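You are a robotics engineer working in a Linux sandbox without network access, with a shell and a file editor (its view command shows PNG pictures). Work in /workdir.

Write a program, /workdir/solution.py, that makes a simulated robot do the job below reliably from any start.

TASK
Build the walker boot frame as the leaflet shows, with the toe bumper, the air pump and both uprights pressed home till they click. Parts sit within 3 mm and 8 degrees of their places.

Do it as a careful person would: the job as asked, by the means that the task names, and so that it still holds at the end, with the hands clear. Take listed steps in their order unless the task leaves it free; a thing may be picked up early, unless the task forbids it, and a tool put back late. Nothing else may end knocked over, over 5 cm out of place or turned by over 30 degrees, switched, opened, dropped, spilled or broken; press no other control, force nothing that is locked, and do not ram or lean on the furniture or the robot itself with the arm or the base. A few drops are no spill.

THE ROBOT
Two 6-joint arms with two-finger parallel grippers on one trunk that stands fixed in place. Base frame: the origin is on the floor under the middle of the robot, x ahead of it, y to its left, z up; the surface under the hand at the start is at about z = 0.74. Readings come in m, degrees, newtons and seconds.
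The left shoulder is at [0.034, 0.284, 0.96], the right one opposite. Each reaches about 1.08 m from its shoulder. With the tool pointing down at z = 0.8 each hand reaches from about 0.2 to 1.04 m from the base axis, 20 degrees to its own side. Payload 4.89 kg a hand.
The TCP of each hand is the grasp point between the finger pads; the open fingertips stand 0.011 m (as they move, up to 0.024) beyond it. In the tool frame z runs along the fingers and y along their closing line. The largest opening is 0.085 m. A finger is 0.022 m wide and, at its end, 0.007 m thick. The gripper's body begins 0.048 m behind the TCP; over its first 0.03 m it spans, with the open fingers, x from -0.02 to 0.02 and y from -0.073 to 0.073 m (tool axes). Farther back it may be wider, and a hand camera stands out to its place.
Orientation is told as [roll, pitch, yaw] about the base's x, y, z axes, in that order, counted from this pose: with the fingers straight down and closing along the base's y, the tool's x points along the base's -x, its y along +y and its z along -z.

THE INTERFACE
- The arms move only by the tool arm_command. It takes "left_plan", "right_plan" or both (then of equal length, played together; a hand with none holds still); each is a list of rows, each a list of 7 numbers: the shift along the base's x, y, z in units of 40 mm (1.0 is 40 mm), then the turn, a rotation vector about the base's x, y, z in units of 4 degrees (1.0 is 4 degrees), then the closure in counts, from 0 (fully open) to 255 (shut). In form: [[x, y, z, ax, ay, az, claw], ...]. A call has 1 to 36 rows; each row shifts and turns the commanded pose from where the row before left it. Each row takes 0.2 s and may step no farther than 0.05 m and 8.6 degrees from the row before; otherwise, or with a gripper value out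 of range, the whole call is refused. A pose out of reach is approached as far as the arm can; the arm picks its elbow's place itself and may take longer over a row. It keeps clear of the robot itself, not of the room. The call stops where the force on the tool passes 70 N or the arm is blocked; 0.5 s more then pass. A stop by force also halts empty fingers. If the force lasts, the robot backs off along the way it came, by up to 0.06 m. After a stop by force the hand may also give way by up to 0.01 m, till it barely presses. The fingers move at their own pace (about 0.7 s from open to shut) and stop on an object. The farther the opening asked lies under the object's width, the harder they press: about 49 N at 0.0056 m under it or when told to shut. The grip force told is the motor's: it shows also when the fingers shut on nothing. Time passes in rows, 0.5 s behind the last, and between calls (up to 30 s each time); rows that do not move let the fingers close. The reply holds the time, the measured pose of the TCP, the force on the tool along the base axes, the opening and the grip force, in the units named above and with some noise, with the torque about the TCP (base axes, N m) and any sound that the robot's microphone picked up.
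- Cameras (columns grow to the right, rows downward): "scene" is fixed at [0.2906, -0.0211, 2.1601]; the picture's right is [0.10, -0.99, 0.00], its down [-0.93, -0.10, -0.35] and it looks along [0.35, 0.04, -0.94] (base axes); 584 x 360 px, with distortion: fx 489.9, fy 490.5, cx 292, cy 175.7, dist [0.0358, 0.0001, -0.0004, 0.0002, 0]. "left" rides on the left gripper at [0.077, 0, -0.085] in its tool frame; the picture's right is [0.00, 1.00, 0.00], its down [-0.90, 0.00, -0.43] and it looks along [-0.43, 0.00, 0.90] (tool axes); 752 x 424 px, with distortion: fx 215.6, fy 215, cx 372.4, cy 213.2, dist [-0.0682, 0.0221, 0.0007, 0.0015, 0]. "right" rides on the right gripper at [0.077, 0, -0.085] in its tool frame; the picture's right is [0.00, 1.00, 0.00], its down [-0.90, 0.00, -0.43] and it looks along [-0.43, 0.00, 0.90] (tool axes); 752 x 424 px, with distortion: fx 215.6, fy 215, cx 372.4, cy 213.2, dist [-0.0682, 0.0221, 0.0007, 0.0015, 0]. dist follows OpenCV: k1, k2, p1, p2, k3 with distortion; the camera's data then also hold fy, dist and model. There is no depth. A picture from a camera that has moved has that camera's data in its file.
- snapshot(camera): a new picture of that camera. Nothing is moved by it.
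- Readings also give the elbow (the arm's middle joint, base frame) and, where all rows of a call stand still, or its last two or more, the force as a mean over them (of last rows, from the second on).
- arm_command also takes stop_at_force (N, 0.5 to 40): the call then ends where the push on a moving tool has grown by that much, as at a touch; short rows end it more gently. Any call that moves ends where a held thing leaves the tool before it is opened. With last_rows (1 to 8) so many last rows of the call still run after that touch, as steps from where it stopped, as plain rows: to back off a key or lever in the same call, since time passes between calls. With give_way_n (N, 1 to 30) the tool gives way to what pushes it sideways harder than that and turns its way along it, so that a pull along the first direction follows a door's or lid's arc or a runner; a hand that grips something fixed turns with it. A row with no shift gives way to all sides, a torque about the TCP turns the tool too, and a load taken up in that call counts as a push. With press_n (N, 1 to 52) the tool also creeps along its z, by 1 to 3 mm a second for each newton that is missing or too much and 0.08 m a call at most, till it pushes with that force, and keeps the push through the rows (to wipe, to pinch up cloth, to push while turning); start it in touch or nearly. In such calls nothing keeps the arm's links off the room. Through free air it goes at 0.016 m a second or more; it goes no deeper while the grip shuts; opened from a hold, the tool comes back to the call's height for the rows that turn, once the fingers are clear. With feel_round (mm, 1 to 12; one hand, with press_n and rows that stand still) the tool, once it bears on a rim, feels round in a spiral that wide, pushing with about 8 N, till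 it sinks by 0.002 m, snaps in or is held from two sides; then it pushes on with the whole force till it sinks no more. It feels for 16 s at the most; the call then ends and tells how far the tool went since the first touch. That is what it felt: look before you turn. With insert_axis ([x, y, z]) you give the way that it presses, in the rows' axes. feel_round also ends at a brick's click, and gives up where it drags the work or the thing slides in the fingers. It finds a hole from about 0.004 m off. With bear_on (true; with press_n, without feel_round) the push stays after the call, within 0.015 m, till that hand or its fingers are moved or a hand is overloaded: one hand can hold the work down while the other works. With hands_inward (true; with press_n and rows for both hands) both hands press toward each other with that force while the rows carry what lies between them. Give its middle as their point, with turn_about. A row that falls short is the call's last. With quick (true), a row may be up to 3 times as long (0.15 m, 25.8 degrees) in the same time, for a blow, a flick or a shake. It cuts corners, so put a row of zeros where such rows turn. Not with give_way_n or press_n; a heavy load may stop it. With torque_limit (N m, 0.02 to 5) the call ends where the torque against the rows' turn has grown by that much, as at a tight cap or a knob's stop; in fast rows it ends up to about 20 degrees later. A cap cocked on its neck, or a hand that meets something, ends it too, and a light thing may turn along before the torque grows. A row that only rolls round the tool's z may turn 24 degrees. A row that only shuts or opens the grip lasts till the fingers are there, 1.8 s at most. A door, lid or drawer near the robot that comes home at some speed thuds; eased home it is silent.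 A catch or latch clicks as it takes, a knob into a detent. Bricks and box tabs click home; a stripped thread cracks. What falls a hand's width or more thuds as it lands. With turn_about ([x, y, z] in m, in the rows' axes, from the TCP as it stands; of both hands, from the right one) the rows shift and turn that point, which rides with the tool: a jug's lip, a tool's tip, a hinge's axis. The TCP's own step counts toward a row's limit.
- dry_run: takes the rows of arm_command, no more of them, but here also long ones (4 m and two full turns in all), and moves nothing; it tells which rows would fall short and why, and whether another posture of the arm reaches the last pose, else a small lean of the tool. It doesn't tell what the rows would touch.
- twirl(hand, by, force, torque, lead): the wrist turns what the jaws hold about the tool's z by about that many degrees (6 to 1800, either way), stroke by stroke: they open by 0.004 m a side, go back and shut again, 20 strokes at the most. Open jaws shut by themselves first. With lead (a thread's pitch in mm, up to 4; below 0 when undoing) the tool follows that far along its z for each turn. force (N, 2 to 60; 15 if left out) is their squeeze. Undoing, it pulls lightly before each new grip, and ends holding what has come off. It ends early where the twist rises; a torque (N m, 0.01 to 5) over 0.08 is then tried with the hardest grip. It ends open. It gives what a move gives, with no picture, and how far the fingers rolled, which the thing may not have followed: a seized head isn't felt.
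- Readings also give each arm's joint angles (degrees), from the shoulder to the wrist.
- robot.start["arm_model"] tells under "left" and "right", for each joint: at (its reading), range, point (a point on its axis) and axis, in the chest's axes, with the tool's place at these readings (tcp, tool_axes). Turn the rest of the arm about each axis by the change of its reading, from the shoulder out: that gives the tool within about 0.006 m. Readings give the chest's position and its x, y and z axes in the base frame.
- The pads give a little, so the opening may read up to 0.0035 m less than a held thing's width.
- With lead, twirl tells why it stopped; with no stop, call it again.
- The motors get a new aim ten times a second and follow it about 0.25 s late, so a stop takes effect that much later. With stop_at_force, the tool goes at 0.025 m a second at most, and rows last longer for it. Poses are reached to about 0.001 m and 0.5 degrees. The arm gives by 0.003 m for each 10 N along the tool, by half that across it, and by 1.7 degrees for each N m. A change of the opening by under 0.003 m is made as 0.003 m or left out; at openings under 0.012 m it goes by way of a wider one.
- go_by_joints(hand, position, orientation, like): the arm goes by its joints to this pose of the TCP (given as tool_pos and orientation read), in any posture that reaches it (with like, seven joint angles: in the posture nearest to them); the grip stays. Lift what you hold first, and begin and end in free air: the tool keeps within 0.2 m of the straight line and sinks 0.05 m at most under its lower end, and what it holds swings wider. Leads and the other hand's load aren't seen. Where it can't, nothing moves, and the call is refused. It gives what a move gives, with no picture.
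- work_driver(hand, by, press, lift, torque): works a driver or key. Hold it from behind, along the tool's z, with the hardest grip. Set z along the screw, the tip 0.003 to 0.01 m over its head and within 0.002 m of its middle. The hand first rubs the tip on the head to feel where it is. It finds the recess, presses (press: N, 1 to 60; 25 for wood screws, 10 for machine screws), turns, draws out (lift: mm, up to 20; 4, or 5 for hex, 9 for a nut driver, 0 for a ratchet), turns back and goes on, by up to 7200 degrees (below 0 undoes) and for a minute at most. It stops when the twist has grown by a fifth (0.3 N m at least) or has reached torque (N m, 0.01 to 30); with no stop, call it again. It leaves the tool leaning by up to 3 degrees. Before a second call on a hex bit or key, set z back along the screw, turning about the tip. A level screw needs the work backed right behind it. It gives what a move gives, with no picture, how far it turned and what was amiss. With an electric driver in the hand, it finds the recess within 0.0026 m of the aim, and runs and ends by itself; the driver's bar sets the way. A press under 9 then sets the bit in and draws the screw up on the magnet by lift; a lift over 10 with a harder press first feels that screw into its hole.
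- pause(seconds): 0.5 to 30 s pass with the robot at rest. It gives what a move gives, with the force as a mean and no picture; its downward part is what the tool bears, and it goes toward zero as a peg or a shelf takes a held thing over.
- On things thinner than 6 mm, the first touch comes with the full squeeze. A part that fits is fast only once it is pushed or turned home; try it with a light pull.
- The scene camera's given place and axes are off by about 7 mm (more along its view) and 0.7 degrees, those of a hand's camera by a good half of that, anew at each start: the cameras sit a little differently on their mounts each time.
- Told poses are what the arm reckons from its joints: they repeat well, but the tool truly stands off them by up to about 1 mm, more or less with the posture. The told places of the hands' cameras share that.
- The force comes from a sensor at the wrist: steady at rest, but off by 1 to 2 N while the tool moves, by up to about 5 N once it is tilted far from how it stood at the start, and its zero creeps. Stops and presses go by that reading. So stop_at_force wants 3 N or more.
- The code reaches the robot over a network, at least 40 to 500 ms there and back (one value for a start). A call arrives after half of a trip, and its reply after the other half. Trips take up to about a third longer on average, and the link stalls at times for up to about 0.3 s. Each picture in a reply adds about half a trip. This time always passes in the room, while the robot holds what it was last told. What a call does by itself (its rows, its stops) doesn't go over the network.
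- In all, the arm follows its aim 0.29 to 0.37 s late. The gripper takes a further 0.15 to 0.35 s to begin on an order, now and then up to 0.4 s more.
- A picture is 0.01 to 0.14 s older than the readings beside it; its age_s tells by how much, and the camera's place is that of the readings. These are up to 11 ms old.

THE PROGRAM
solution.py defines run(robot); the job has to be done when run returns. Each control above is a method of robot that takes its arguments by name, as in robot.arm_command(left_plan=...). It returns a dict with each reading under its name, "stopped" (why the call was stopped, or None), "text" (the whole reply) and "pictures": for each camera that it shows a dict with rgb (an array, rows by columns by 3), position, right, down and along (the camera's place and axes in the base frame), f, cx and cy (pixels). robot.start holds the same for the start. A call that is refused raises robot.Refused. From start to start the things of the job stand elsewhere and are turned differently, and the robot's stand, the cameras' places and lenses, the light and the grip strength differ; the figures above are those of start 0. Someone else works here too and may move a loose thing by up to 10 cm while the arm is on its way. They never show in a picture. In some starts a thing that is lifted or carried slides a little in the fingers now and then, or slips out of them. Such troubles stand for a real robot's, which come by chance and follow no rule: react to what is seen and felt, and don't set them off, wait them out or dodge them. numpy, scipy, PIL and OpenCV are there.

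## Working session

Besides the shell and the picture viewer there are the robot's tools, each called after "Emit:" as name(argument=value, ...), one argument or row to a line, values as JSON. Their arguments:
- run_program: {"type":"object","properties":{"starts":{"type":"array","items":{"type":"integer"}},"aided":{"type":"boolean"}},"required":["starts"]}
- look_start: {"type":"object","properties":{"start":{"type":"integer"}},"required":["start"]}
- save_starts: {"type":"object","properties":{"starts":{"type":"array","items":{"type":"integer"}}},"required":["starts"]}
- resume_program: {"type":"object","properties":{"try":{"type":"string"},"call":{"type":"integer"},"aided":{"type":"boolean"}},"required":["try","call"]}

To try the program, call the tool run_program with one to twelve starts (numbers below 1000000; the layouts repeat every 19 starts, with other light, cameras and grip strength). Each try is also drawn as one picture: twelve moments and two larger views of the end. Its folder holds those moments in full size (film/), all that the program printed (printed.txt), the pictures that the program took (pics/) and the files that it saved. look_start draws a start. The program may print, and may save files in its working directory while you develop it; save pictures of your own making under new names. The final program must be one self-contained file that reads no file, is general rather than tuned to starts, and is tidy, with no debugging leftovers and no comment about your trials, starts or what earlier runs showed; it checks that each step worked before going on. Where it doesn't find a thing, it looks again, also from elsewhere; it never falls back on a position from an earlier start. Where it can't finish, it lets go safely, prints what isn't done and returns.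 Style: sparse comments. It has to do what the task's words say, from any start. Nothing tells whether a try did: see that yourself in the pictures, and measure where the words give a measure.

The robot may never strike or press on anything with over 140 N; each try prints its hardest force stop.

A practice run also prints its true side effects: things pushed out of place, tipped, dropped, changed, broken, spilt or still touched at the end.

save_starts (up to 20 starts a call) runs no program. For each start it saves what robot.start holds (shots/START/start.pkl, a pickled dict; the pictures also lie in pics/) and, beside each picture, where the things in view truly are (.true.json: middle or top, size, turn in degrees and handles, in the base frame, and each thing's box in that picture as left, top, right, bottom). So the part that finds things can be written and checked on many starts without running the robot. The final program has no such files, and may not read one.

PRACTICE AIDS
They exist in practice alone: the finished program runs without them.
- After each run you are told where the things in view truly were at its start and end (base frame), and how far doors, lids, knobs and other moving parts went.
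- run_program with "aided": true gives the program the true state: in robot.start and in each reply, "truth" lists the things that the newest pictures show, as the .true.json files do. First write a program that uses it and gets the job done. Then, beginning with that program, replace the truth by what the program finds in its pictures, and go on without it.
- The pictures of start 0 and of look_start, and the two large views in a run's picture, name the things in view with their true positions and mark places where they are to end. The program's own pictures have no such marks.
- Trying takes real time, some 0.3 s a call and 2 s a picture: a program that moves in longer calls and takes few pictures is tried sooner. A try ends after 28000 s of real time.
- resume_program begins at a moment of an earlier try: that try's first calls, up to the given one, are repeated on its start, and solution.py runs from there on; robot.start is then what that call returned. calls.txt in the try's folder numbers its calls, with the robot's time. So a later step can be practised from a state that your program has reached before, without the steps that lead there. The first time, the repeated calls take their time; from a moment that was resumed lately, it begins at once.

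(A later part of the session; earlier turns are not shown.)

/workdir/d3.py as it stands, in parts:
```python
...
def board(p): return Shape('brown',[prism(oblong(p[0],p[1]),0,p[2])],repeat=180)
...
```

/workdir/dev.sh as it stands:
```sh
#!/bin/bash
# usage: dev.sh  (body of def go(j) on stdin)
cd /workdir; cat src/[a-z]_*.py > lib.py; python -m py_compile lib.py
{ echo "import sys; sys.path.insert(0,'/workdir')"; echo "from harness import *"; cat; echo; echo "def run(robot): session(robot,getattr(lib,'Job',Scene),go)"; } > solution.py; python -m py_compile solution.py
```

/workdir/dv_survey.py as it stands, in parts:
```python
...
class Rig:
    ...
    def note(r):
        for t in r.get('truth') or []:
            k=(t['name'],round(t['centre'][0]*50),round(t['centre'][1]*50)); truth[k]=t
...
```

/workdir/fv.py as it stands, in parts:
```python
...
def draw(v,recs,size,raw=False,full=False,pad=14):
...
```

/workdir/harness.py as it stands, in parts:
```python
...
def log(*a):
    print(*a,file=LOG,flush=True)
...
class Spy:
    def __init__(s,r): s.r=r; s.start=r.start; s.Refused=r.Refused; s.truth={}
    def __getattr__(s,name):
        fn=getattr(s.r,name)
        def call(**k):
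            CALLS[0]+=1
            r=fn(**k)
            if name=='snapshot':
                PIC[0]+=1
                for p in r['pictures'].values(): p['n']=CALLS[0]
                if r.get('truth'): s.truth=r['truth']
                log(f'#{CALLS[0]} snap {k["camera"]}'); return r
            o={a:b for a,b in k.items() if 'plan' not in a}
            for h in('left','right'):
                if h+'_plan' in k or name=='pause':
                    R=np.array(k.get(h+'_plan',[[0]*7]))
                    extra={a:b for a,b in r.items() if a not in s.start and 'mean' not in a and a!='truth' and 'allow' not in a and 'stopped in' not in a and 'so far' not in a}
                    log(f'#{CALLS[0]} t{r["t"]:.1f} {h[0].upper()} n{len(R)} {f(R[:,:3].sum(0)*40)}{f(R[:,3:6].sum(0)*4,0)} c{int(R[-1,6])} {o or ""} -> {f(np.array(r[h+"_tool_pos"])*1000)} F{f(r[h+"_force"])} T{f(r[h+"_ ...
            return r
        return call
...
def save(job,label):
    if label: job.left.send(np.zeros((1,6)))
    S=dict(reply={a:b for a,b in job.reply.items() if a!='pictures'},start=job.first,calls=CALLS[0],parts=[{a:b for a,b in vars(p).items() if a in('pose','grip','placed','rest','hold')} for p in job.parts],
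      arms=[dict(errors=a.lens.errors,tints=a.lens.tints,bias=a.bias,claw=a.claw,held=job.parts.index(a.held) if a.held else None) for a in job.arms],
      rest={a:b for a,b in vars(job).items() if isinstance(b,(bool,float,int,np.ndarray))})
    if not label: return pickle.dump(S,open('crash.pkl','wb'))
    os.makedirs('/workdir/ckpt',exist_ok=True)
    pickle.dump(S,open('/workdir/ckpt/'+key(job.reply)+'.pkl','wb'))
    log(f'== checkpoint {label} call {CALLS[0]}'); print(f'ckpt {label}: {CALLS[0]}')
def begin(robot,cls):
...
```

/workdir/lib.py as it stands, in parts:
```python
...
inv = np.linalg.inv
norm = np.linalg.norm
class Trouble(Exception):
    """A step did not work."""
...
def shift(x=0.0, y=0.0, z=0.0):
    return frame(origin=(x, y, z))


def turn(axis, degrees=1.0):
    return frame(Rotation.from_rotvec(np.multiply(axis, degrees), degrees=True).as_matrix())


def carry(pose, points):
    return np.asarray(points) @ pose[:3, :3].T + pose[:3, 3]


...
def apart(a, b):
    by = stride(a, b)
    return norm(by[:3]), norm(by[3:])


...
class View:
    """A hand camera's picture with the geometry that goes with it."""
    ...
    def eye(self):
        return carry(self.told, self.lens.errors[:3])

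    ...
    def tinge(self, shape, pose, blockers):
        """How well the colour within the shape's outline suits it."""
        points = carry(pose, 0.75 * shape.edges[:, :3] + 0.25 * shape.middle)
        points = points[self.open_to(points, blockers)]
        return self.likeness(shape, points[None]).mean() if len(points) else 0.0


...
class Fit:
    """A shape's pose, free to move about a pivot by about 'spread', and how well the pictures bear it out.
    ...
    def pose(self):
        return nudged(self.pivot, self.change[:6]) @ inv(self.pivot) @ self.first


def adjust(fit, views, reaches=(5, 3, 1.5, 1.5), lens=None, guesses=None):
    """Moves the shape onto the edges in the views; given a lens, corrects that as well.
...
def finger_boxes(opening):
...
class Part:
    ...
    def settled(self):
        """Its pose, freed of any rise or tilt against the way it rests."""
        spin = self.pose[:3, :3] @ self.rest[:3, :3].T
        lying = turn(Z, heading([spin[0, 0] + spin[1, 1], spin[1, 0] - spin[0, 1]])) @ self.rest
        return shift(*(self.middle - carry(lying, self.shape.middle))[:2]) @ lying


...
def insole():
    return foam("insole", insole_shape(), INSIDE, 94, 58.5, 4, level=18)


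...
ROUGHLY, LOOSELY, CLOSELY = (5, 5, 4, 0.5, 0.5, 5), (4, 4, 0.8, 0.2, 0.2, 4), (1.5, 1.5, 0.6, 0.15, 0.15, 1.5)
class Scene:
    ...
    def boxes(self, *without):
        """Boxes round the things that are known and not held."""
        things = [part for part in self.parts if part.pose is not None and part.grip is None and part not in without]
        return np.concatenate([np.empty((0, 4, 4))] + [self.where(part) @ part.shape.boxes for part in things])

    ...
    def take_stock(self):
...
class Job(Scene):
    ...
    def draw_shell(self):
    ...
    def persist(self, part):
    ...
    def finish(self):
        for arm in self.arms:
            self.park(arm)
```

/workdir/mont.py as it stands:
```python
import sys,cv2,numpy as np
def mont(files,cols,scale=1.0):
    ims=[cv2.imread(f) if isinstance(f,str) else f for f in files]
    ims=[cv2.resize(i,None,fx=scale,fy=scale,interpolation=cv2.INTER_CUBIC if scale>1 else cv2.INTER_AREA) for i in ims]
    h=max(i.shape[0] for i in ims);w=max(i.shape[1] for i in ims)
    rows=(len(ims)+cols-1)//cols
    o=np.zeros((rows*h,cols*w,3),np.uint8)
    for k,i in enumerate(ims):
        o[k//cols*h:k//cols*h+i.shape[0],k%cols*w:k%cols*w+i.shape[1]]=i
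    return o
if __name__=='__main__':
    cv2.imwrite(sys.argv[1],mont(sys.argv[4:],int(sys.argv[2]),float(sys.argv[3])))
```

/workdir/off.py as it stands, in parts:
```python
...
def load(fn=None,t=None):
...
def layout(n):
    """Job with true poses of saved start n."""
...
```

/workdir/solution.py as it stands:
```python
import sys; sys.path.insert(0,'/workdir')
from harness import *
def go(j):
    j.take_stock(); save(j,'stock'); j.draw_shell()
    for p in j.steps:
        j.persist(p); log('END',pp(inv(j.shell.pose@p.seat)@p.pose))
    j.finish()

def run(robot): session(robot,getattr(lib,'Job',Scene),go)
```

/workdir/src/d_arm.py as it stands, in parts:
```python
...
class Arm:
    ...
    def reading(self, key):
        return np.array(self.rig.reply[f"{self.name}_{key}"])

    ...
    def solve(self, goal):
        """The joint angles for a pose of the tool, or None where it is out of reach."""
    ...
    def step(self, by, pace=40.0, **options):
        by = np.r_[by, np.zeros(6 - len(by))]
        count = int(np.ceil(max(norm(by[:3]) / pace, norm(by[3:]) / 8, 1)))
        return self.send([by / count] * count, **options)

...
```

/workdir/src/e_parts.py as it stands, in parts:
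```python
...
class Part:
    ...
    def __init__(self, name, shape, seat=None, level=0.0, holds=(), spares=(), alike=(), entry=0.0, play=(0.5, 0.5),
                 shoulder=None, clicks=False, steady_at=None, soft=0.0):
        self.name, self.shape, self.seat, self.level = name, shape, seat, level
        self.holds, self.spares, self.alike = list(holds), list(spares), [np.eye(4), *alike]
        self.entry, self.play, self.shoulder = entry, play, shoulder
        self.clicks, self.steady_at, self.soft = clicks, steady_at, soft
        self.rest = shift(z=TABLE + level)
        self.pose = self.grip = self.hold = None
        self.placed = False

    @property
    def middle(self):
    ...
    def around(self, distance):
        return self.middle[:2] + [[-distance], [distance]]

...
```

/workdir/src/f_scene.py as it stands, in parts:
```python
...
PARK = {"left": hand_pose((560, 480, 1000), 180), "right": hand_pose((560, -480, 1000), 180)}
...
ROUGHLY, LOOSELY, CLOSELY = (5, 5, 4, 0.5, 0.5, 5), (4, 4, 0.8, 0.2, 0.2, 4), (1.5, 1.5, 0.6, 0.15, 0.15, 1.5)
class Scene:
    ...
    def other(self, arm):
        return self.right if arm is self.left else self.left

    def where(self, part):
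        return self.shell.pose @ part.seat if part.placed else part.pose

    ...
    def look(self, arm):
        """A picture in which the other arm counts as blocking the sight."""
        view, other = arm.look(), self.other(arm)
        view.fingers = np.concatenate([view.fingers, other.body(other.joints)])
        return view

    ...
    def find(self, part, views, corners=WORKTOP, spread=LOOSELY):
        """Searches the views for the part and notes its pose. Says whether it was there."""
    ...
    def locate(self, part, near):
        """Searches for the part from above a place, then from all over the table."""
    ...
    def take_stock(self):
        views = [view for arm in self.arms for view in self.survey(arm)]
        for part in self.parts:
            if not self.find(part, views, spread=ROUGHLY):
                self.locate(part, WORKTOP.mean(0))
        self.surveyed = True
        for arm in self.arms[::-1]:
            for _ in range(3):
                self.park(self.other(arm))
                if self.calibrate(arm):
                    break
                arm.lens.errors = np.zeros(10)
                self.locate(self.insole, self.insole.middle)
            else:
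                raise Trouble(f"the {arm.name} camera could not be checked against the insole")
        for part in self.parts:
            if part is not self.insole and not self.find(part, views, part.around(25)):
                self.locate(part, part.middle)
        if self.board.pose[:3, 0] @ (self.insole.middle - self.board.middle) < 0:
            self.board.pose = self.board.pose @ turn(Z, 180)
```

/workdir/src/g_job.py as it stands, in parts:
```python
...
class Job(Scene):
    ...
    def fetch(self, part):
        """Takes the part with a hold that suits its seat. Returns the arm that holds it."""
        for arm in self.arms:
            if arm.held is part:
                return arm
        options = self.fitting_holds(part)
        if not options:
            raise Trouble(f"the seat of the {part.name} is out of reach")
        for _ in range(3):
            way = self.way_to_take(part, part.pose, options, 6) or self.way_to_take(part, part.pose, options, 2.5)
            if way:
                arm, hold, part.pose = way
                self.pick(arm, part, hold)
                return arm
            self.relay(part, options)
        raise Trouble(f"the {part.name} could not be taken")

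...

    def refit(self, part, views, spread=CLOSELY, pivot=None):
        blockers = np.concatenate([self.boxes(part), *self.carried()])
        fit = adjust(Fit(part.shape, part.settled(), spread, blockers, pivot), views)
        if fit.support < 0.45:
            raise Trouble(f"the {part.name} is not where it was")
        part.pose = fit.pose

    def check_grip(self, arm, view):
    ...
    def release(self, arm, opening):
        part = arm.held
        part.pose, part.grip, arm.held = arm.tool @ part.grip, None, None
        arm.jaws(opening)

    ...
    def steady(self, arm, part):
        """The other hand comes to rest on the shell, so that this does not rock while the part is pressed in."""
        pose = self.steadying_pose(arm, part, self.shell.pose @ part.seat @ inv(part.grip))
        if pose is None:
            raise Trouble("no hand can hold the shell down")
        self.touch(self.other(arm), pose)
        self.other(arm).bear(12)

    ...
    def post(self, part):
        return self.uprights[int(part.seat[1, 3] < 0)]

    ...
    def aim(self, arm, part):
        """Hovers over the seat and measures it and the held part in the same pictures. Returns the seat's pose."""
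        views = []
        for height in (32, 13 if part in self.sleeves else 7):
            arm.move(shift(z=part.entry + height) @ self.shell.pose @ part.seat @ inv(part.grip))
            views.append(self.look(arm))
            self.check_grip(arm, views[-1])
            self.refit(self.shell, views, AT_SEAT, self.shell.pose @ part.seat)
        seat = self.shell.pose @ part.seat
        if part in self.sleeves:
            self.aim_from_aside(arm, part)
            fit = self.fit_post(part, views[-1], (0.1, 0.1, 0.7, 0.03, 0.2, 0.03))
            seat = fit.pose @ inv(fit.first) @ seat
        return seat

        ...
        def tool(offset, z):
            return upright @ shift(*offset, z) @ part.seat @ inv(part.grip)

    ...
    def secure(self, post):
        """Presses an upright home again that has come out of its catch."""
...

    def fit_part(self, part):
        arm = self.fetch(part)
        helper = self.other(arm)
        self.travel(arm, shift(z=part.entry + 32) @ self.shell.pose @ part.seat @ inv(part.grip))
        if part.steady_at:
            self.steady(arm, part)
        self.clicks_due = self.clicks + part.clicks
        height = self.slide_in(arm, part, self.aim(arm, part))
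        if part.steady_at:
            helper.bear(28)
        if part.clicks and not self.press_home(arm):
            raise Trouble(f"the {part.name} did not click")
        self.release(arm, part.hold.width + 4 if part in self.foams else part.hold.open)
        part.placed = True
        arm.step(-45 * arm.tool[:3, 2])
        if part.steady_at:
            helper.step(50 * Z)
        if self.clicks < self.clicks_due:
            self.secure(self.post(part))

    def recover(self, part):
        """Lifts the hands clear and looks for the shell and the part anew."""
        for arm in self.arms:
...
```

View /workdir/v/b.png

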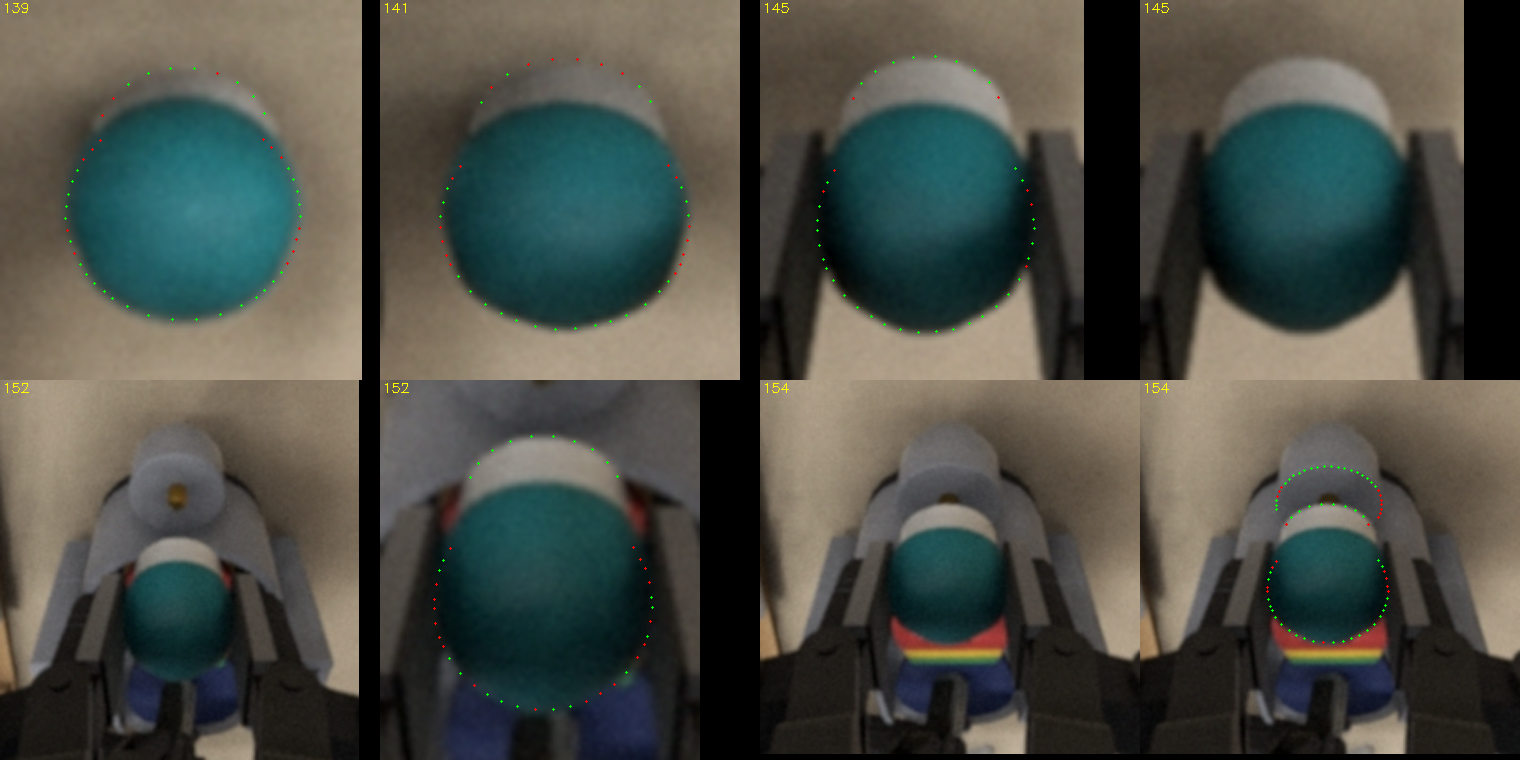

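View /workdir/v/a.png

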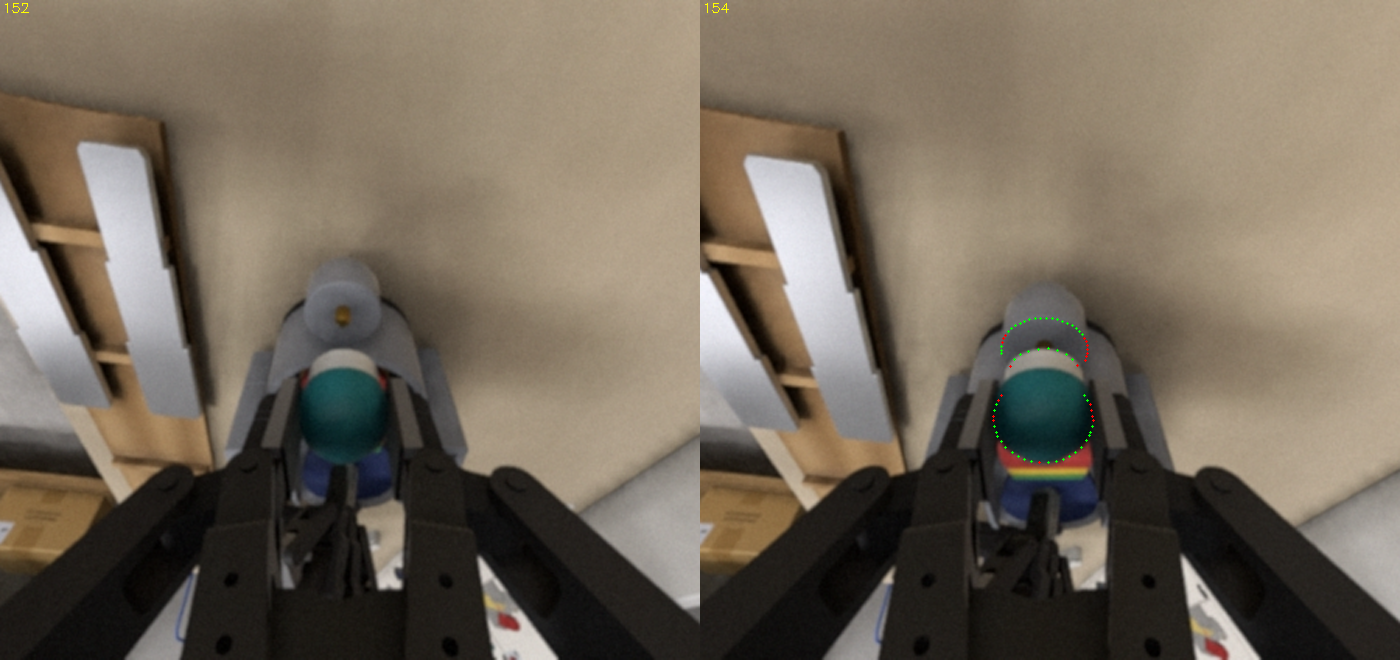

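```bash
cd /workdir && python - <<'E'
import json
d=json.load(open('shots/3/pics/000_scene.true.json'))
d=d if isinstance(d,list) else d.get('things') or list(d.values())[0]
for t in d:
    if any(k in t['name'] for k in('board','boot upright','insole','shell','pump')): print(t)
E
grep -E 'find (board|insole|far upright|near upright)' runs/028_start3/log.txt | cut -c1-150; grep -c snap runs/028_start3/log.txt; tail -3 runs/028_start3/log.txt; tail -1 runs/028_start1/log.txt; ls runs/028_start3
```

```text
{'name': 'boot shell', 'centre': [0.914, 0.088, 0.787], 'size': [0.327, 0.141, 0.095], 'yaw': -96.0, 'tilt': 0, 'foot_top_z': [0.74, 0.835], 'box': [230, 119, 318, 202]}
{'name': 'foam insole', 'centre': [0.719, -0.113, 0.762], 'size': [0.242, 0.092, 0.008], 'yaw': -93.0, 'tilt': 0, 'foot_top_z': [0.758, 0.766], 'box': [250, 219, 325, 288]}
{'name': 'air pump', 'centre': [1.084, 0.242, 0.757], 'size': [0.038, 0.038, 0.034], 'yaw': -104.0, 'tilt': 0, 'foot_top_z': [0.74, 0.773], 'box': [262, 91, 273, 104]}
{'name': 'boot upright', 'centre': [0.698, 0.169, 0.761], 'size': [0.044, 0.006, 0.215], 'yaw': -3.0, 'tilt': 90, 'foot_top_z': [0.758, 0.764], 'box': [176, 174, 236, 228]}
{'name': 'boot upright', 'centre': [0.774, 0.164, 0.761], 'size': [0.044, 0.006, 0.215], 'yaw': -3.0, 'tilt': 90, 'foot_top_z': [0.758, 0.764], 'box': [194, 156, 254, 208]}
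{'name': 'boot parts board', 'centre': [0.727, 0.019, 0.749], 'size': [0.53, 0.112, 0.018], 'yaw': -93.0, 'tilt': 0, 'foot_top_z': [0.74, 0.758], 'box': [173, 155, 336, 296]}
   find insole v[3, 5, 7, 9, 12, 14, 16] [725.8 -11.3 755.8][0.0 -0.1 -93.5]
   find far upright v[3, 5, 7, 9, 12, 14, 16] [769.4 59.4 760.6][0.1 0.2 86.8]
   find near upright v[3, 5, 7, 9, 12, 14, 16] [693.5 63.9 759.4][-0.1 0.1 86.7]
   find board v[3, 5, 7, 9, 12, 14, 16] [727.7 13.1 746.6][1.0 -1.0 86.7]
   find insole v[18] [726.0 -10.9 755.7][0.2 -0.0 -93.5]
   find insole v[20] [726.1 -12.1 755.8][-0.3 -0.1 -93.5]
   find insole v[22] [726.7 -11.6 755.8][-0.2 -0.2 -93.4]
   find insole v[25] [725.9 -12.4 756.7][-0.1 0.2 -93.4]
   find insole v[27] [724.8 -11.9 756.4][0.1 0.2 -93.6]
   find insole v[29] [725.3 -11.0 756.2][-0.0 0.1 -93.6]
   find insole v[32] [726.7 -10.4 758.5][-0.0 0.0 -93.2]
   find insole v[34] [727.7 -14.1 758.2][0.1 0.1 -93.2]
   find insole v[36] [726.6 -15.2 757.1][0.3 -0.1 -93.2]
   find insole v[38] [723.8 -15.1 757.1][0.1 -0.0 -93.2]
   find insole v[41] [722.5 -11.6 757.7][0.1 -0.0 -93.2]
   find insole v[43] [723.9 -10.3 758.5][-0.1 -0.0 -93.2]
   find far upright v[3, 5, 7, 9, 12, 14, 16] [767.8 56.7 760.1][0.0 0.1 86.9]
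   find near upright v[3, 5, 7, 9, 12, 14, 16] [692.1 61.4 759.5][-0.0 0.0 86.9]
   find board v[3, 5, 7, 9, 12, 14, 16] [726.9 12.7 744.6][0.0 -0.5 86.7]
19
lib.Trouble: there is no place for the shell

cpu 118.60424598899999
cpu 62.23211854
calls.txt
crash.pkl
film
film.png
fits.pkl
log.txt
pics
printed.txt
solution.py
```

```bash
cd /workdir && cat > b1.py <<'E'
import off,fv,cv2,pickle,glob,json,sys
from lib import *
from mont import mont
def views_of(run,j,ns):
    files,REC=fv.load('runs/'+run); out=[]
    for n in ns:
        f=files[n]; m=json.load(open(f[:-4]+'.json')); arm=j.left if 'left' in f else j.right
        if 'f' not in m: m['f']=m['fx']
        v=View(dict(m,rgb=cv2.imread(f)[:,:,::-1].copy(),n=n),arm.lens,finger_boxes(85)); out.append(v)
    return out
def overlay(v,shape,pose,blockers,size=700,full=False):
    fv.SH['x']=shape
    return fv.draw(v,[dict(name='x',pose=pose,blockers=blockers)],size,full=full)
if __name__=='__main__':
    j=off.load('runs/028_start3/crash.pkl')
    V=views_of('028_start3',j,[3,5,7,9,12,14,16])
    b=j.board; bl=j.boxes(*j.parts)
    for v in V:
        f=adjust(Fit(b.shape,b.settled(),LOOSELY,bl),[v]); print(v.picture['n'],f.pose[:3,3],f.support,f.seen)
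    f=adjust(Fit(b.shape,b.settled(),(8,8,.8,.2,.2,2),bl),V,(8,5,3,1.5)); print(f.pose[:3,3],f.support,f.seen)
    cv2.imwrite('v/a.png',mont([overlay(v,b.shape,f.pose,bl,760) for v in (V[3],V[6])],2))
E
python b1.py
```

```text
3 [727.   17.9 742.6] 0.51730454 250
5 [724.   17.9 740. ] 0.7941412 52
7 [727.2  17.7 739.4] 0.5200131 209
9 [727.1  12.9 743.7] 0.51988304 434
12 [726.3  20.2 738.2] 0.6950571 317
14 [724.4  12.8 740. ] 0.67151797 110
16 [727.2  14.5 741.7] 0.49433038 428
[727.3  19.4 743.9] 0.4854596 1800
```

View /workdir/v/a.png

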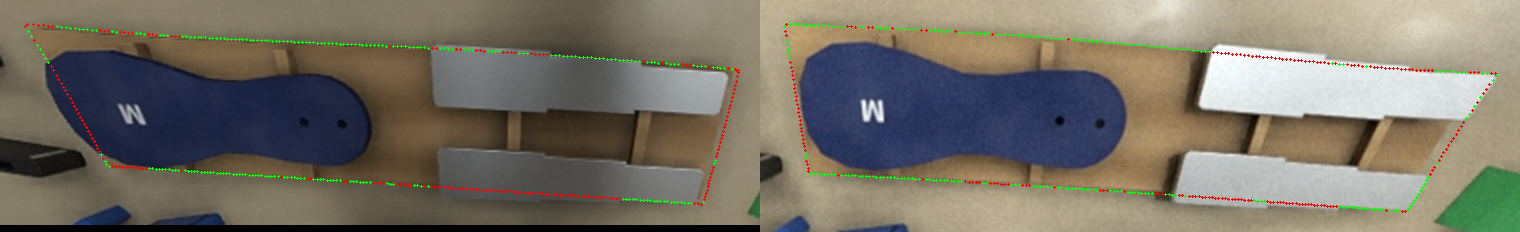

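```bash
cd /workdir && cat > b2.py <<'E'
from b1 import *
np.set_printoptions(precision=1,suppress=True)
for run in('028_start3','028_start1'):
    j=off.load(f'runs/{run}/crash.pkl') if run[-1]=='3' else off.load(sorted(glob.glob('ckpt/*.pkl'),key=lambda f:-__import__('os').path.getmtime(f))[1])
    V=views_of(run,j,[3,5,7,9,12,14,16] if run[-1]=='3' else sorted(fv.load('runs/'+run)[0])[:7])
    b=j.board; bl=j.boxes(b)
    f=adjust(Fit(b.shape,b.settled(),(8,8,.1,.02,.02,2),bl),V,(8,5,3,1.5)); print(b.pose[:3,3],f.pose[:3,3],f.support,f.seen,off.layout(int(run[-1])).board.pose[:3,3])
    if run[-1]=='3': cv2.imwrite('v/a.png',mont([overlay(v,b.shape,f.pose,bl,760) for v in (V[3],V[6])],2))
for n in range(19):
    j=off.layout(n); B=j.board.pose
    if B[:3,0]@(j.insole.middle-j.board.middle)<0: B=B@turn(Z,180)
    print(n,[carry(inv(B),p.middle)[:2].round(0).tolist() for p in (j.insole,*j.uprights)],end='; ')
E
python b2.py
```

```text
[726.9  12.7 744.6] [726.9  19.3 740.2] 0.55050546 1250 [727.  19. 740.]
[710.8  19.9 740.6] [710.7  18.4 740. ] 0.5556004504512673 1027 [710.  18. 740.]
0 [[133.0, -2.0], [-147.0, -38.0], [-147.0, 38.0]]; 1 [[133.0, -0.0], [-147.0, -37.0], [-147.0, 39.0]]; 2 [[133.0, 0.0], [-147.0, -39.0], [-148.0, 37.0]]; 3 [[132.0, -1.0], [-148.0, -37.0], [-147.0, 39.0]]; 4 [[133.0, 0.0], [-148.0, -39.0], [-148.0, 37.0]]; 5 [[133.0, 1.0], [-148.0, -38.0], [-147.0, 38.0]]; 6 [[132.0, -1.0], [-148.0, -38.0], [-147.0, 38.0]]; 7 [[133.0, -0.0], [-147.0, -38.0], [-147.0, 38.0]]; 8 [[133.0, -0.0], [-148.0, -36.0], [-147.0, 40.0]]; 9 [[133.0, 1.0], [-147.0, -39.0], [-147.0, 37.0]]; 10 [[133.0, -1.0], [-147.0, -38.0], [-147.0, 38.0]]; 11 [[133.0, -1.0], [-148.0, -37.0], [-147.0, 39.0]]; 12 [[133.0, -1.0], [-148.0, -37.0], [-148.0, 39.0]]; 13 [[133.0, -1.0],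 [-147.0, -38.0], [-148.0, 38.0]]; 14 [[132.0, -0.0], [-148.0, -37.0], [-148.0, 39.0]]; 15 [[133.0, 0.0], [-148.0, -37.0], [-148.0, 39.0]]; 16 [[133.0, 0.0], [-147.0, -39.0], [-148.0, 37.0]]; 17 [[132.0, -0.0], [-148.0, -39.0], [-148.0, 37.0]]; 18 [[133.0, 1.0], [-148.0, -37.0], [-147.0, 39.0]]; 
```

View /workdir/v/a.png

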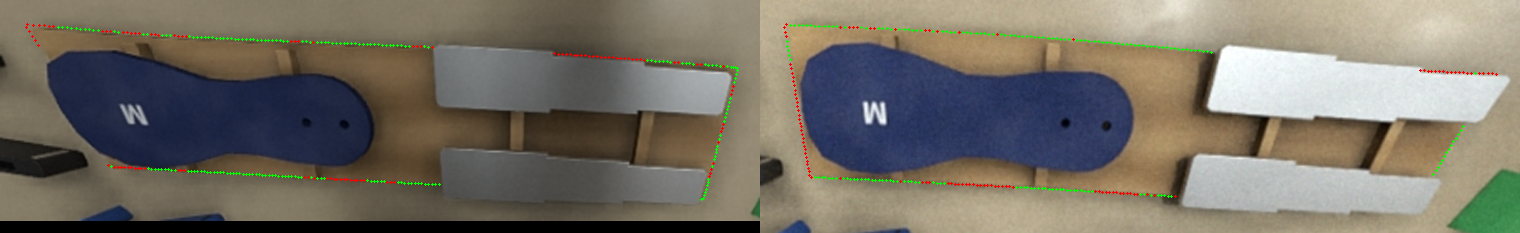

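```bash
cd /workdir && python - <<'E'
import re
def sub(fn,a,b,c=1):
    s=open(fn).read(); assert s.count(a)>=1,(fn,a); open(fn,'w').write(s.replace(a,b) if c==0 else s.replace(a,b,c))
F='src/f_scene.py'; G='src/g_job.py'; P='src/e_parts.py'
sub(F,'''        for part in self.parts:
            if part is not self.insole and not self.find(part, views, part.around(25)):
                self.locate(part, part.middle)
        if self.board.pose[:3, 0] @ (self.insole.middle - self.board.middle) < 0:
            self.board.pose = self.board.pose @ turn(Z, 180)
''','''        for part in self.parts:
            if part not in (self.insole, self.board) and not self.find(part, views, part.around(25)):
                self.locate(part, part.middle)
        board = self.board
        fit = Fit(board.shape, board.settled(), (8, 8, 0.1, 0.02, 0.02, 2), self.boxes(board))
        board.pose = adjust(fit, views, (8, 5, 3, 1.5)).pose
        if board.pose[:3, 0] @ (self.insole.middle - board.middle) < 0:
            board.pose = board.pose @ turn(Z, 180)
''')
sub(P,'''        self.placed = False

''','''        self.slant = np.eye(4)
        self.placed = False

    @property
    def seated_tool(self):
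        """The pose in the shell's frame at which the tool has brought the held part to its seat."""
        return self.seat @ self.slant @ inv(self.grip)

''')
sub(G,'part.seat @ inv(part.grip)','part.seated_tool',0)
sub(G,'''    def refit(self, part, views, spread=CLOSELY, pivot=None):''','''    def refit(self, part, views, spread=CLOSELY, pivot=None, least=0.45):''')
sub(G,'''        if fit.support < 0.45:
            raise Trouble(f"the {part.name} is not where it was")''','''        if fit.support < least:
            raise Trouble(f"the {part.name} is not where it was")''')
sub(G,'''        if fit.support < 0.45:
            raise Trouble(f"the {part.name} has left its place in the fingers")
        part.grip = inv(view.tool) @ fit.pose
''','''        if not self.holding(arm, view):
            raise Trouble(f"the {part.name} is no longer in the fingers")
        if fit.support < 0.3:
            raise Trouble(f"the {part.name} has left its place in the fingers")
        part.grip = inv(view.tool) @ fit.pose

    def holding(self, arm, view):
        part = arm.held
        if part in self.foams:
            return arm.reading("grasp_force") > 0.6 or view.tinge(part.shape, view.tool @ part.grip, ()) > 0.5
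        return arm.opening > part.hold.shut + 1.5
''')
sub(G,'''AT_SEAT, self.shell.pose @ part.seat)''','''AT_SEAT, self.shell.pose @ part.seat, 0.3)''')
sub(G,'''    def fit_part(self, part):
        arm = self.fetch(part)
        helper = self.other(arm)
''','''    def choose_slant(self, arm, part):
        """Foam that droops in the fingers is left as slanted as the arm's reach needs it."""
        for angle in (0, -2, -4, -6, -8)[:5 if part in self.foams else 1]:
            part.slant = shift(15) @ turn(Y, angle) @ shift(-15)
            if arm.solve(shift(z=part.entry + 36) @ self.shell.pose @ part.seated_tool) is not None:
                return

    def inspect(self, arm, part):
        view = self.look(arm)
        fit = Fit(part.shape, self.where(part), (0.7, 0.7, 3, 0.7, 1.5, 1), self.boxes(part))
        adjust(fit, [view])

    def fit_part(self, part):
        arm = self.fetch(part)
        helper = self.other(arm)
        self.choose_slant(arm, part)
''')
sub(G,'''            self.secure(self.post(part))

''','''            self.secure(self.post(part))
        self.inspect(arm, part)

''')
sub(G,'''        for arm in self.arms:
            arm.step(30 * Z)
        near = self.where(part)[:3, 3]
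        for arm in self.arms:
            if arm.held:
                try:
                    self.check_grip(arm, self.look(arm))
                except Trouble:
                    near = arm.tool[:3, 3]
                    self.release(arm, part.hold.open)
                    part.pose = None
''','''        for arm in self.arms:
            if apart(arm.tool, PARK[arm.name])[0] > 5:
                arm.step(30 * Z)
        near = self.where(part)[:3, 3]
        for arm in self.arms:
            if arm.held and not self.holding(arm, self.look(arm)):
                near = arm.tool[:3, 3]
                self.release(arm, part.hold.open)
                part.pose = None
''')
H='harness.py'
sub(H,"""                if r.get('truth'): s.truth=r['truth']
                log(f'#{CALLS[0]} snap {k["camera"]}'); return r""","""                log(f'#{CALLS[0]} snap {k["camera"]}')
                if r.get('truth'): s.note(r['truth'],k['camera'],r['pictures'][k['camera']])
                return r""")
sub(H,"    def __getattr__(s,name):","""    def note(s,T,cam,pic):
        j=JOB[0]; held=[a for a in j.arms if a.held]
        for t in T:
            c=np.array(t['centre'])*1000; L=s.truth.setdefault(t['name'],[])
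            n=2 if any(k in t['name'] for k in('guide','upright')) else 1
            k=min(range(len(L)),key=lambda i:norm(L[i][0]-c)) if L else None
            if k is None or (len(L)<n and norm(L[k][0]-c)>3): L.append((c,t['yaw'],t['tilt'])); continue
            h=[a for a in held if norm(carry(a.tool@a.held.grip,a.held.shape.middle)-c)<45 and a.held.name.split()[-2 if a.held.name.split()[-1] in('wedge','guide') else -1] in t['name']]
            if h:
                a=h[0]; log(f'   truth held {t["name"]} in tool {f(carry(inv(a.tool),c))} mine {f(carry(a.held.grip,a.held.shape.middle))} yaw{t["yaw"]} tilt{t["tilt"]}')
            elif norm(L[k][0]-c)>2.5: log(f'   truth MOVED {t["name"]} {f(L[k][0],0)}{L[k][1]:.0f}/{L[k][2]:.0f} -> {f(c,0)}{t["yaw"]:.0f}/{t["tilt"]:.0f}')
            else: continue
            L[k]=(c,t['yaw'],t['tilt'])
    def __getattr__(s,name):""")
sub(H,'''g{r[h+"_grasp_force"]:.0f}''','''g{r[h+"_grasp_force"]:.1f}''')
sub(H,"('pose','grip','placed','rest','hold')","('pose','grip','placed','rest','hold','slant')")
E
W=200 ./lg.sh runs/028_start1 'green' | head -20
```

```text
 find green wedge v[3, 5, 7, 9, 12, 14, 16] [781.1 473.9 743.1][-0.5 0.7 -75.7]
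 find green wedge v[3, 5, 7, 9, 12, 14, 16] [781.9 470.0 739.1][0 0.1 -76.9]
>> fit_part green wedge
>> pick left green wedge [88.0 0 21.8][180.0 0 180.0]
 fit[refit] green wedge v[78] sup0.94 n143 tinge0.95 d[0.04 0.22 -0.54 0.14 0.04 0.03 0] [781.9 470.3 739.6][0 0.1 -76.8]
 fit[refit] green wedge v[78, 80] sup0.93 n286 tinge0.95 d[0.08 0.03 -0.53 0.13 0.01 -0.05 0] [782.0 470.3 739.6][0 0.1 -76.9]
 fit[grip] green wedge v[84] sup0.91 n143 tinge0.95 d[0.73 0.15 -0.12 0.78 -5.56 0.37 0] [783.1 469.9 755.7][-1.0 -5.5 -77.5]
>> recover green wedge
 fit[grip] green wedge v[87] sup0.84 n143 tinge0.92 d[0.05 0.06 -0.05 0.45 -0.12 0.06 0] [783.3 470.1 785.4][-1.5 -5.7 -77.5]
>> fit_part green wedge
>> recover green wedge
 fit[grip] green wedge v[90] sup0.86 n143 tinge0.92 d[0.13 0.06 0.04 0.31 -0.18 0.03 0] [782.9 469.9 815.3][-1.8 -5.8 -77.5]
>> fit_part green wedge
>> aim left green wedge
 fit[grip] green wedge v[93] sup0.84 n143 tinge0.95 d[-0.10 -0.04 -0.23 -0.07 0.01 -0.07 0] [878.1 172.4 840.4][0.4 -0.3 -78.8]
 fit[grip] green wedge v[95] sup0.84 n143 tinge0.95 d[0.09 -0.06 -0.20 -0.02 0.18 0.05 0] [876.9 173.2 816.3][0.2 0.3 -78.9]
>> slide_in left green wedge 
```

```bash
cd /workdir && ./dev.sh <<'E'
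def go(j):
    lib.print=lambda *a: log('!!',*a)
    j.take_stock(); save(j,'stock'); j.draw_shell()
    for p in j.steps:
        j.persist(p); save(j,p.name)
    log('END'); print('END'); j.finish()
E
sed -i "s/; print(f'ckpt {label}: {CALLS\[0\]}')//" harness.py
```

```text
(no output)
```

Emit:
run_program(
  starts=[1008,1010,1011,1012,1013,1020],
  aided=true,
)

```text
start 1008: the program ran to its end; ended at 909 s after 484 calls; force stops 0; side effects: none; picture: runs/029_start1008/film.png
truly, at the start (base frame, m): boot shell middle [0.904, 0.036, 0.787], turned -102.0 degrees; foam insole middle [0.712, -0.116, 0.762], turned -89.0 degrees; green heel wedge middle [0.793, 0.421, 0.744], turned -76.0 degrees; yellow heel wedge middle [0.921, 0.417, 0.744], turned -128.0 degrees; red heel wedge middle [0.687, 0.454, 0.744], turned -79.0 degrees; wide strap guide middle [0.665, -0.336, 0.754], turned -104.0 degrees; narrow strap guide middle [0.82, -0.289, 0.754], turned -81.0 degrees; upright tip middle [0.993, -0.251, 0.752], turned -121.0 degrees; wide strap guide middle [0.732, -0.34, 0.754], turned -104.0 degrees; narrow strap guide middle [0.882, -0.294, 0.754], turned -113.0 degrees; upright tip middle [0.907, -0.377, 0.752], turned -119.0 degrees; toe bumper middle [0.872, -0.177, 0.758], turned -99.0 degrees; air pump middle [0.819, 0.281, 0.757], turned -112.0 degrees; boot upright middle [0.67, 0.164, 0.761], turned 1.0 degrees; boot upright middle [0.746, 0.165, 0.761], turned 1.0 degrees; boot parts board middle [0.71, 0.017, 0.749], turned -89.0 degrees
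truly, at the end (base frame, m): boot shell middle [0.895, 0.08, 0.787], turned -79.0 degrees; foam insole middle [0.896, 0.073, 0.776], turned -79.0 degrees; green heel wedge middle [0.886, 0.123, 0.784], turned -79.0 degrees; yellow heel wedge middle [0.884, 0.136, 0.793], turned -79.0 degrees; red heel wedge middle [0.882, 0.149, 0.802], turned -79.0 degrees; wide strap guide middle [0.826, 0.114, 0.884], turned -79.0 degrees; narrow strap guide middle [0.946, 0.137, 0.949], turned -79.0 degrees; upright tip middle [0.826, 0.113, 0.996], turned 102.0 degrees; wide strap guide middle [0.946, 0.137, 0.884], turned 101.0 degrees; narrow strap guide middle [0.826, 0.114, 0.949], turned 101.0 degrees; upright tip middle [0.946, 0.137, 0.996], turned 101.0 degrees; toe bumper middle [0.924, -0.065, 0.79], turned -79.0 degrees; air pump middle [0.866, 0.224, 0.817], turned 169.0 degrees; boot upright middle [0.826, 0.114, 0.893], turned -79.0 degrees; boot upright middle [0.946, 0.138, 0.893], turned -79.0 degrees
END

start 1010: the program ran to its end; ended at 795 s after 487 calls; force stops 1, the hardest at 70 N; side effects: none; picture: runs/029_start1010/film.png
truly, at the start (base frame, m): boot shell middle [0.914, 0.089, 0.787], turned -96.0 degrees; foam insole middle [0.719, -0.113, 0.762], turned -93.0 degrees; green heel wedge middle [0.807, 0.406, 0.744], turned -105.0 degrees; yellow heel wedge middle [0.934, 0.415, 0.744], turned -93.0 degrees; red heel wedge middle [0.705, 0.398, 0.744], turned -109.0 degrees; wide strap guide middle [0.67, -0.322, 0.754], turned -103.0 degrees; narrow strap guide middle [0.83, -0.207, 0.754], turned -83.0 degrees; upright tip middle [0.894, -0.317, 0.752], turned -81.0 degrees; wide strap guide middle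 [0.754, -0.313, 0.754], turned -102.0 degrees; narrow strap guide middle [0.833, -0.297, 0.754], turned -59.0 degrees; upright tip middle [0.88, -0.394, 0.752], turned -122.0 degrees; toe bumper middle [0.913, -0.164, 0.758], turned -60.0 degrees; air pump middle [1.084, 0.242, 0.757], turned -104.0 degrees; boot upright middle [0.698, 0.169, 0.761], turned -3.0 degrees; boot upright middle [0.774, 0.165, 0.761], turned -3.0 degrees; boot parts board middle [0.727, 0.02, 0.749], turned -93.0 degrees
truly, at the end (base frame, m): boot shell middle [0.905, 0.081, 0.787], turned -79.0 degrees; foam insole middle [0.905, 0.075, 0.776], turned -79.0 degrees; green heel wedge middle [0.896, 0.124, 0.784], turned -79.0 degrees; yellow heel wedge middle [0.893, 0.137, 0.793], turned -79.0 degrees; red heel wedge middle [0.891, 0.15, 0.802], turned -79.0 degrees; wide strap guide middle [0.836, 0.114, 0.884], turned -78.0 degrees; narrow strap guide middle [0.836, 0.115, 0.949], turned 101.0 degrees; upright tip middle [0.836, 0.114, 0.996], turned 101.0 degrees; wide strap guide middle [0.955, 0.139, 0.884], turned 102.0 degrees; narrow strap guide middle [0.955, 0.139, 0.949], turned 101.0 degrees; upright tip middle [0.955, 0.138, 0.996], turned 102.0 degrees; toe bumper middle [0.934, -0.063, 0.79], turned -79.0 degrees; air pump middle [0.875, 0.225, 0.817], turned 178.0 degrees; boot upright middle [0.836, 0.115, 0.893], turned -78.0 degrees; boot upright middle [0.955, 0.139, 0.893], turned -78.0 degrees
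END

start 1011: the program ran to its end; ended at 113 s after 48 calls; force stops 0; side effects: none; picture: runs/029_start1011/film.png
truly, at the start (base frame, m): boot shell middle [0.915, 0.062, 0.787], turned -97.0 degrees; foam insole middle [0.739, -0.07, 0.762], turned -90.0 degrees; green heel wedge middle [0.806, 0.461, 0.744], turned -101.0 degrees; yellow heel wedge middle [0.94, 0.441, 0.744], turned -114.0 degrees; red heel wedge middle [0.68, 0.4, 0.744], turned -90.0 degrees; wide strap guide middle [0.694, -0.335, 0.754], turned -126.0 degrees; narrow strap guide middle [0.756, -0.332, 0.754], turned -101.0 degrees; upright tip middle [0.872, -0.214, 0.752], turned -82.0 degrees; wide strap guide middle [0.654, -0.235, 0.754], turned -88.0 degrees; narrow strap guide middle [0.846, -0.309, 0.754], turned -60.0 degrees; upright tip middle [0.927, -0.283, 0.752], turned -124.0 degrees; toe bumper middle [0.956, -0.179, 0.758], turned -84.0 degrees; air pump middle [0.926, 0.305, 0.757], turned -77.0 degrees; boot upright middle [0.7, 0.211, 0.761], turned 0.0 degrees; boot upright middle [0.776, 0.211, 0.761], turned 0.0 degrees; boot parts board middle [0.739, 0.063, 0.749], turned -90.0 degrees
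truly, at the end (base frame, m): boot shell middle [0.915, 0.062, 0.787], turned -97.0 degrees; foam insole middle [0.739, -0.07, 0.762], turned -90.0 degrees; green heel wedge middle [0.806, 0.461, 0.744], turned -101.0 degrees; yellow heel wedge middle [0.94, 0.441, 0.744], turned -114.0 degrees; red heel wedge middle [0.68, 0.4, 0.744], turned -90.0 degrees; wide strap guide middle [0.694, -0.335, 0.754], turned -126.0 degrees; narrow strap guide middle [0.756, -0.332, 0.754], turned -101.0 degrees; upright tip middle [0.872, -0.214, 0.752], turned -82.0 degrees; wide strap guide middle [0.654, -0.235, 0.754], turned -88.0 degrees; narrow strap guide middle [0.846, -0.309, 0.754], turned -60.0 degrees; upright tip middle [0.927, -0.283, 0.752], turned -124.0 degrees; toe bumper middle [0.956, -0.179, 0.758], turned -84.0 degrees; air pump middle [0.926, 0.305, 0.757], turned -77.0 degrees; boot upright middle [0.7, 0.211, 0.761], turned 0.0 degrees; boot upright middle [0.776, 0.211, 0.761], turned 0.0 degrees; boot parts board middle [0.739, 0.063, 0.749], turned -90.0 degrees
/lib.py", line 967, in locate
    raise Trouble(f"the {part.name} was not found")
lib.Trouble: the insole was not found

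start 1012: the program ran to its end; ended at 918 s after 494 calls; force stops 0; side effects: none; picture: runs/029_start1012/film.png
truly, at the start (base frame, m): boot shell middle [0.939, 0.053, 0.787], turned -100.0 degrees; foam insole middle [0.706, -0.113, 0.762], turned -92.0 degrees; green heel wedge middle [0.803, 0.413, 0.744], turned -111.0 degrees; yellow heel wedge middle [0.966, 0.407, 0.744], turned -86.0 degrees; red heel wedge middle [0.689, 0.422, 0.744], turned -95.0 degrees; wide strap guide middle [0.677, -0.304, 0.754], turned -88.0 degrees; narrow strap guide middle [0.831, -0.298, 0.754], turned -101.0 degrees; upright tip middle [1.013, -0.281, 0.752], turned -84.0 degrees; wide strap guide middle [0.758, -0.31, 0.754], turned -89.0 degrees; narrow strap guide middle [0.889, -0.275, 0.754], turned -66.0 degrees; upright tip middle [0.958, -0.372, 0.752], turned -74.0 degrees; toe bumper middle [0.897, -0.185, 0.758], turned -75.0 degrees; air pump middle [0.932, 0.296, 0.757], turned -64.0 degrees; boot upright middle [0.677, 0.169, 0.761], turned -2.0 degrees; boot upright middle [0.753, 0.166, 0.761], turned -2.0 degrees; boot parts board middle [0.71, 0.02, 0.749], turned -92.0 degrees
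truly, at the end (base frame, m): boot shell middle [0.895, 0.08, 0.787], turned -78.0 degrees; foam insole middle [0.896, 0.074, 0.776], turned -78.0 degrees; green heel wedge middle [0.886, 0.124, 0.784], turned -78.0 degrees; yellow heel wedge middle [0.883, 0.137, 0.793], turned -78.0 degrees; red heel wedge middle [0.88, 0.149, 0.802], turned -78.0 degrees; wide strap guide middle [0.825, 0.113, 0.884], turned -78.0 degrees; narrow strap guide middle [0.944, 0.139, 0.949], turned 102.0 degrees; upright tip middle [0.945, 0.138, 0.996], turned 102.0 degrees; wide strap guide middle [0.944, 0.139, 0.884], turned -78.0 degrees; narrow strap guide middle [0.825, 0.113, 0.949], turned 102.0 degrees; upright tip middle [0.825, 0.114, 0.996], turned 102.0 degrees; toe bumper middle [0.925, -0.064, 0.79], turned -78.0 degrees; air pump middle [0.864, 0.224, 0.817], turned -141.0 degrees; boot upright middle [0.945, 0.139, 0.893], turned -77.0 degrees; boot upright middle [0.825, 0.113, 0.893], turned -78.0 degrees
END

start 1013: the program ran to its end; ended at 1000 s after 497 calls; force stops 0; side effects: none; picture: runs/029_start1013/film.png
truly, at the start (base frame, m): boot shell middle [0.912, 0.071, 0.787], turned -83.0 degrees; foam insole middle [0.712, -0.11, 0.762], turned -93.0 degrees; green heel wedge middle [0.786, 0.425, 0.744], turned -94.0 degrees; yellow heel wedge middle [0.889, 0.452, 0.744], turned -98.0 degrees; red heel wedge middle [0.695, 0.355, 0.744], turned -77.0 degrees; wide strap guide middle [0.703, -0.353, 0.754], turned -109.0 degrees; narrow strap guide middle [0.807, -0.309, 0.754], turned -91.0 degrees; upright tip middle [0.854, -0.238, 0.752], turned -76.0 degrees; wide strap guide middle [0.763, -0.358, 0.754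], turned -78.0 degrees; narrow strap guide middle [0.851, -0.315, 0.754], turned -111.0 degrees; upright tip middle [0.905, -0.295, 0.752], turned -107.0 degrees; toe bumper middle [0.903, -0.15, 0.758], turned -114.0 degrees; air pump middle [1.009, 0.292, 0.757], turned -108.0 degrees; boot upright middle [0.69, 0.172, 0.761], turned -3.0 degrees; boot upright middle [0.766, 0.167, 0.761], turned -3.0 degrees; boot parts board middle [0.72, 0.022, 0.749], turned -93.0 degrees
truly, at the end (base frame, m): boot shell middle [0.895, 0.081, 0.787], turned -78.0 degrees; foam insole middle [0.896, 0.075, 0.776], turned -78.0 degrees; green heel wedge middle [0.886, 0.124, 0.784], turned -78.0 degrees; yellow heel wedge middle [0.884, 0.138, 0.793], turned -78.0 degrees; red heel wedge middle [0.881, 0.15, 0.802], turned -78.0 degrees; wide strap guide middle [0.826, 0.115, 0.884], turned 102.0 degrees; narrow strap guide middle [0.945, 0.139, 0.949], turned 102.0 degrees; upright tip middle [0.826, 0.114, 0.996], turned 102.0 degrees; wide strap guide middle [0.946, 0.139, 0.884], turned 102.0 degrees; narrow strap guide middle [0.826, 0.114, 0.949], turned 102.0 degrees; upright tip middle [0.945, 0.139, 0.996], turned 102.0 degrees; toe bumper middle [0.925, -0.063, 0.79], turned -79.0 degrees; air pump middle [0.865, 0.225, 0.817], turned 173.0 degrees; boot upright middle [0.945, 0.139, 0.893], turned -78.0 degrees; boot upright middle [0.826, 0.114, 0.893], turned -78.0 degrees
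END

start 1020: the program ran to its end; ended at 218 s after 125 calls; force stops 0; side effects: none; picture: runs/029_start1020/film.png
truly, at the start (base frame, m): boot shell middle [0.871, 0.034, 0.787], turned -92.0 degrees; foam insole middle [0.706, -0.09, 0.762], turned -91.0 degrees; green heel wedge middle [0.799, 0.454, 0.744], turned -104.0 degrees; yellow heel wedge middle [1.021, 0.315, 0.744], turned -66.0 degrees; red heel wedge middle [0.686, 0.412, 0.744], turned -112.0 degrees; wide strap guide middle [0.706, -0.293, 0.754], turned -94.0 degrees; narrow strap guide middle [0.831, -0.299, 0.754], turned -88.0 degrees; upright tip middle [0.94, -0.265, 0.752], turned -90.0 degrees; wide strap guide middle [0.749, -0.329, 0.754], turned -85.0 degrees; narrow strap guide middle [0.891, -0.262, 0.754], turned -112.0 degrees; upright tip middle [0.934, -0.343, 0.752], turned -108.0 degrees; toe bumper middle [0.869, -0.177, 0.758], turned -94.0 degrees; air pump middle [1.015, 0.161, 0.757], turned -93.0 degrees; boot upright middle [0.674, 0.191, 0.761], turned -1.0 degrees; boot upright middle [0.75, 0.19, 0.761], turned -1.0 degrees; boot parts board middle [0.709, 0.043, 0.749], turned -91.0 degrees
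truly, at the end (base frame, m): boot shell middle [0.896, 0.08, 0.787], turned -78.0 degrees; foam insole middle [0.897, 0.074, 0.776], turned -78.0 degrees; green heel wedge middle [0.887, 0.124, 0.784], turned -78.0 degrees; yellow heel wedge middle [1.021, 0.315, 0.744], turned -66.0 degrees; red heel wedge middle [0.686, 0.412, 0.744], turned -112.0 degrees; wide strap guide middle [0.706, -0.293, 0.754], turned -94.0 degrees; narrow strap guide middle [0.831, -0.299, 0.754], turned -88.0 degrees; upright tip middle [0.94, -0.265, 0.752], turned -90.0 degrees; wide strap guide middle [0.749, -0.329, 0.754], turned -85.0 degrees; narrow strap guide middle [0.891, -0.262, 0.754], turned -112.0 degrees; upright tip middle [0.934, -0.343, 0.752], turned -108.0 degrees; toe bumper middle [0.869, -0.177, 0.758], turned -94.0 degrees; air pump middle [1.015, 0.161, 0.757], turned -93.0 degrees; boot upright middle [0.674, 0.191, 0.761], turned -1.0 degrees; boot upright middle [0.75, 0.19, 0.761], turned -1.0 degrees; boot liners carton middle [1.19, 0.545, 0.8], turned -92.0 degrees
 in persist
    raise Trouble(f"the {part.name} could not be fitted")
lib.Trouble: the yellow wedge could not be fitted
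```

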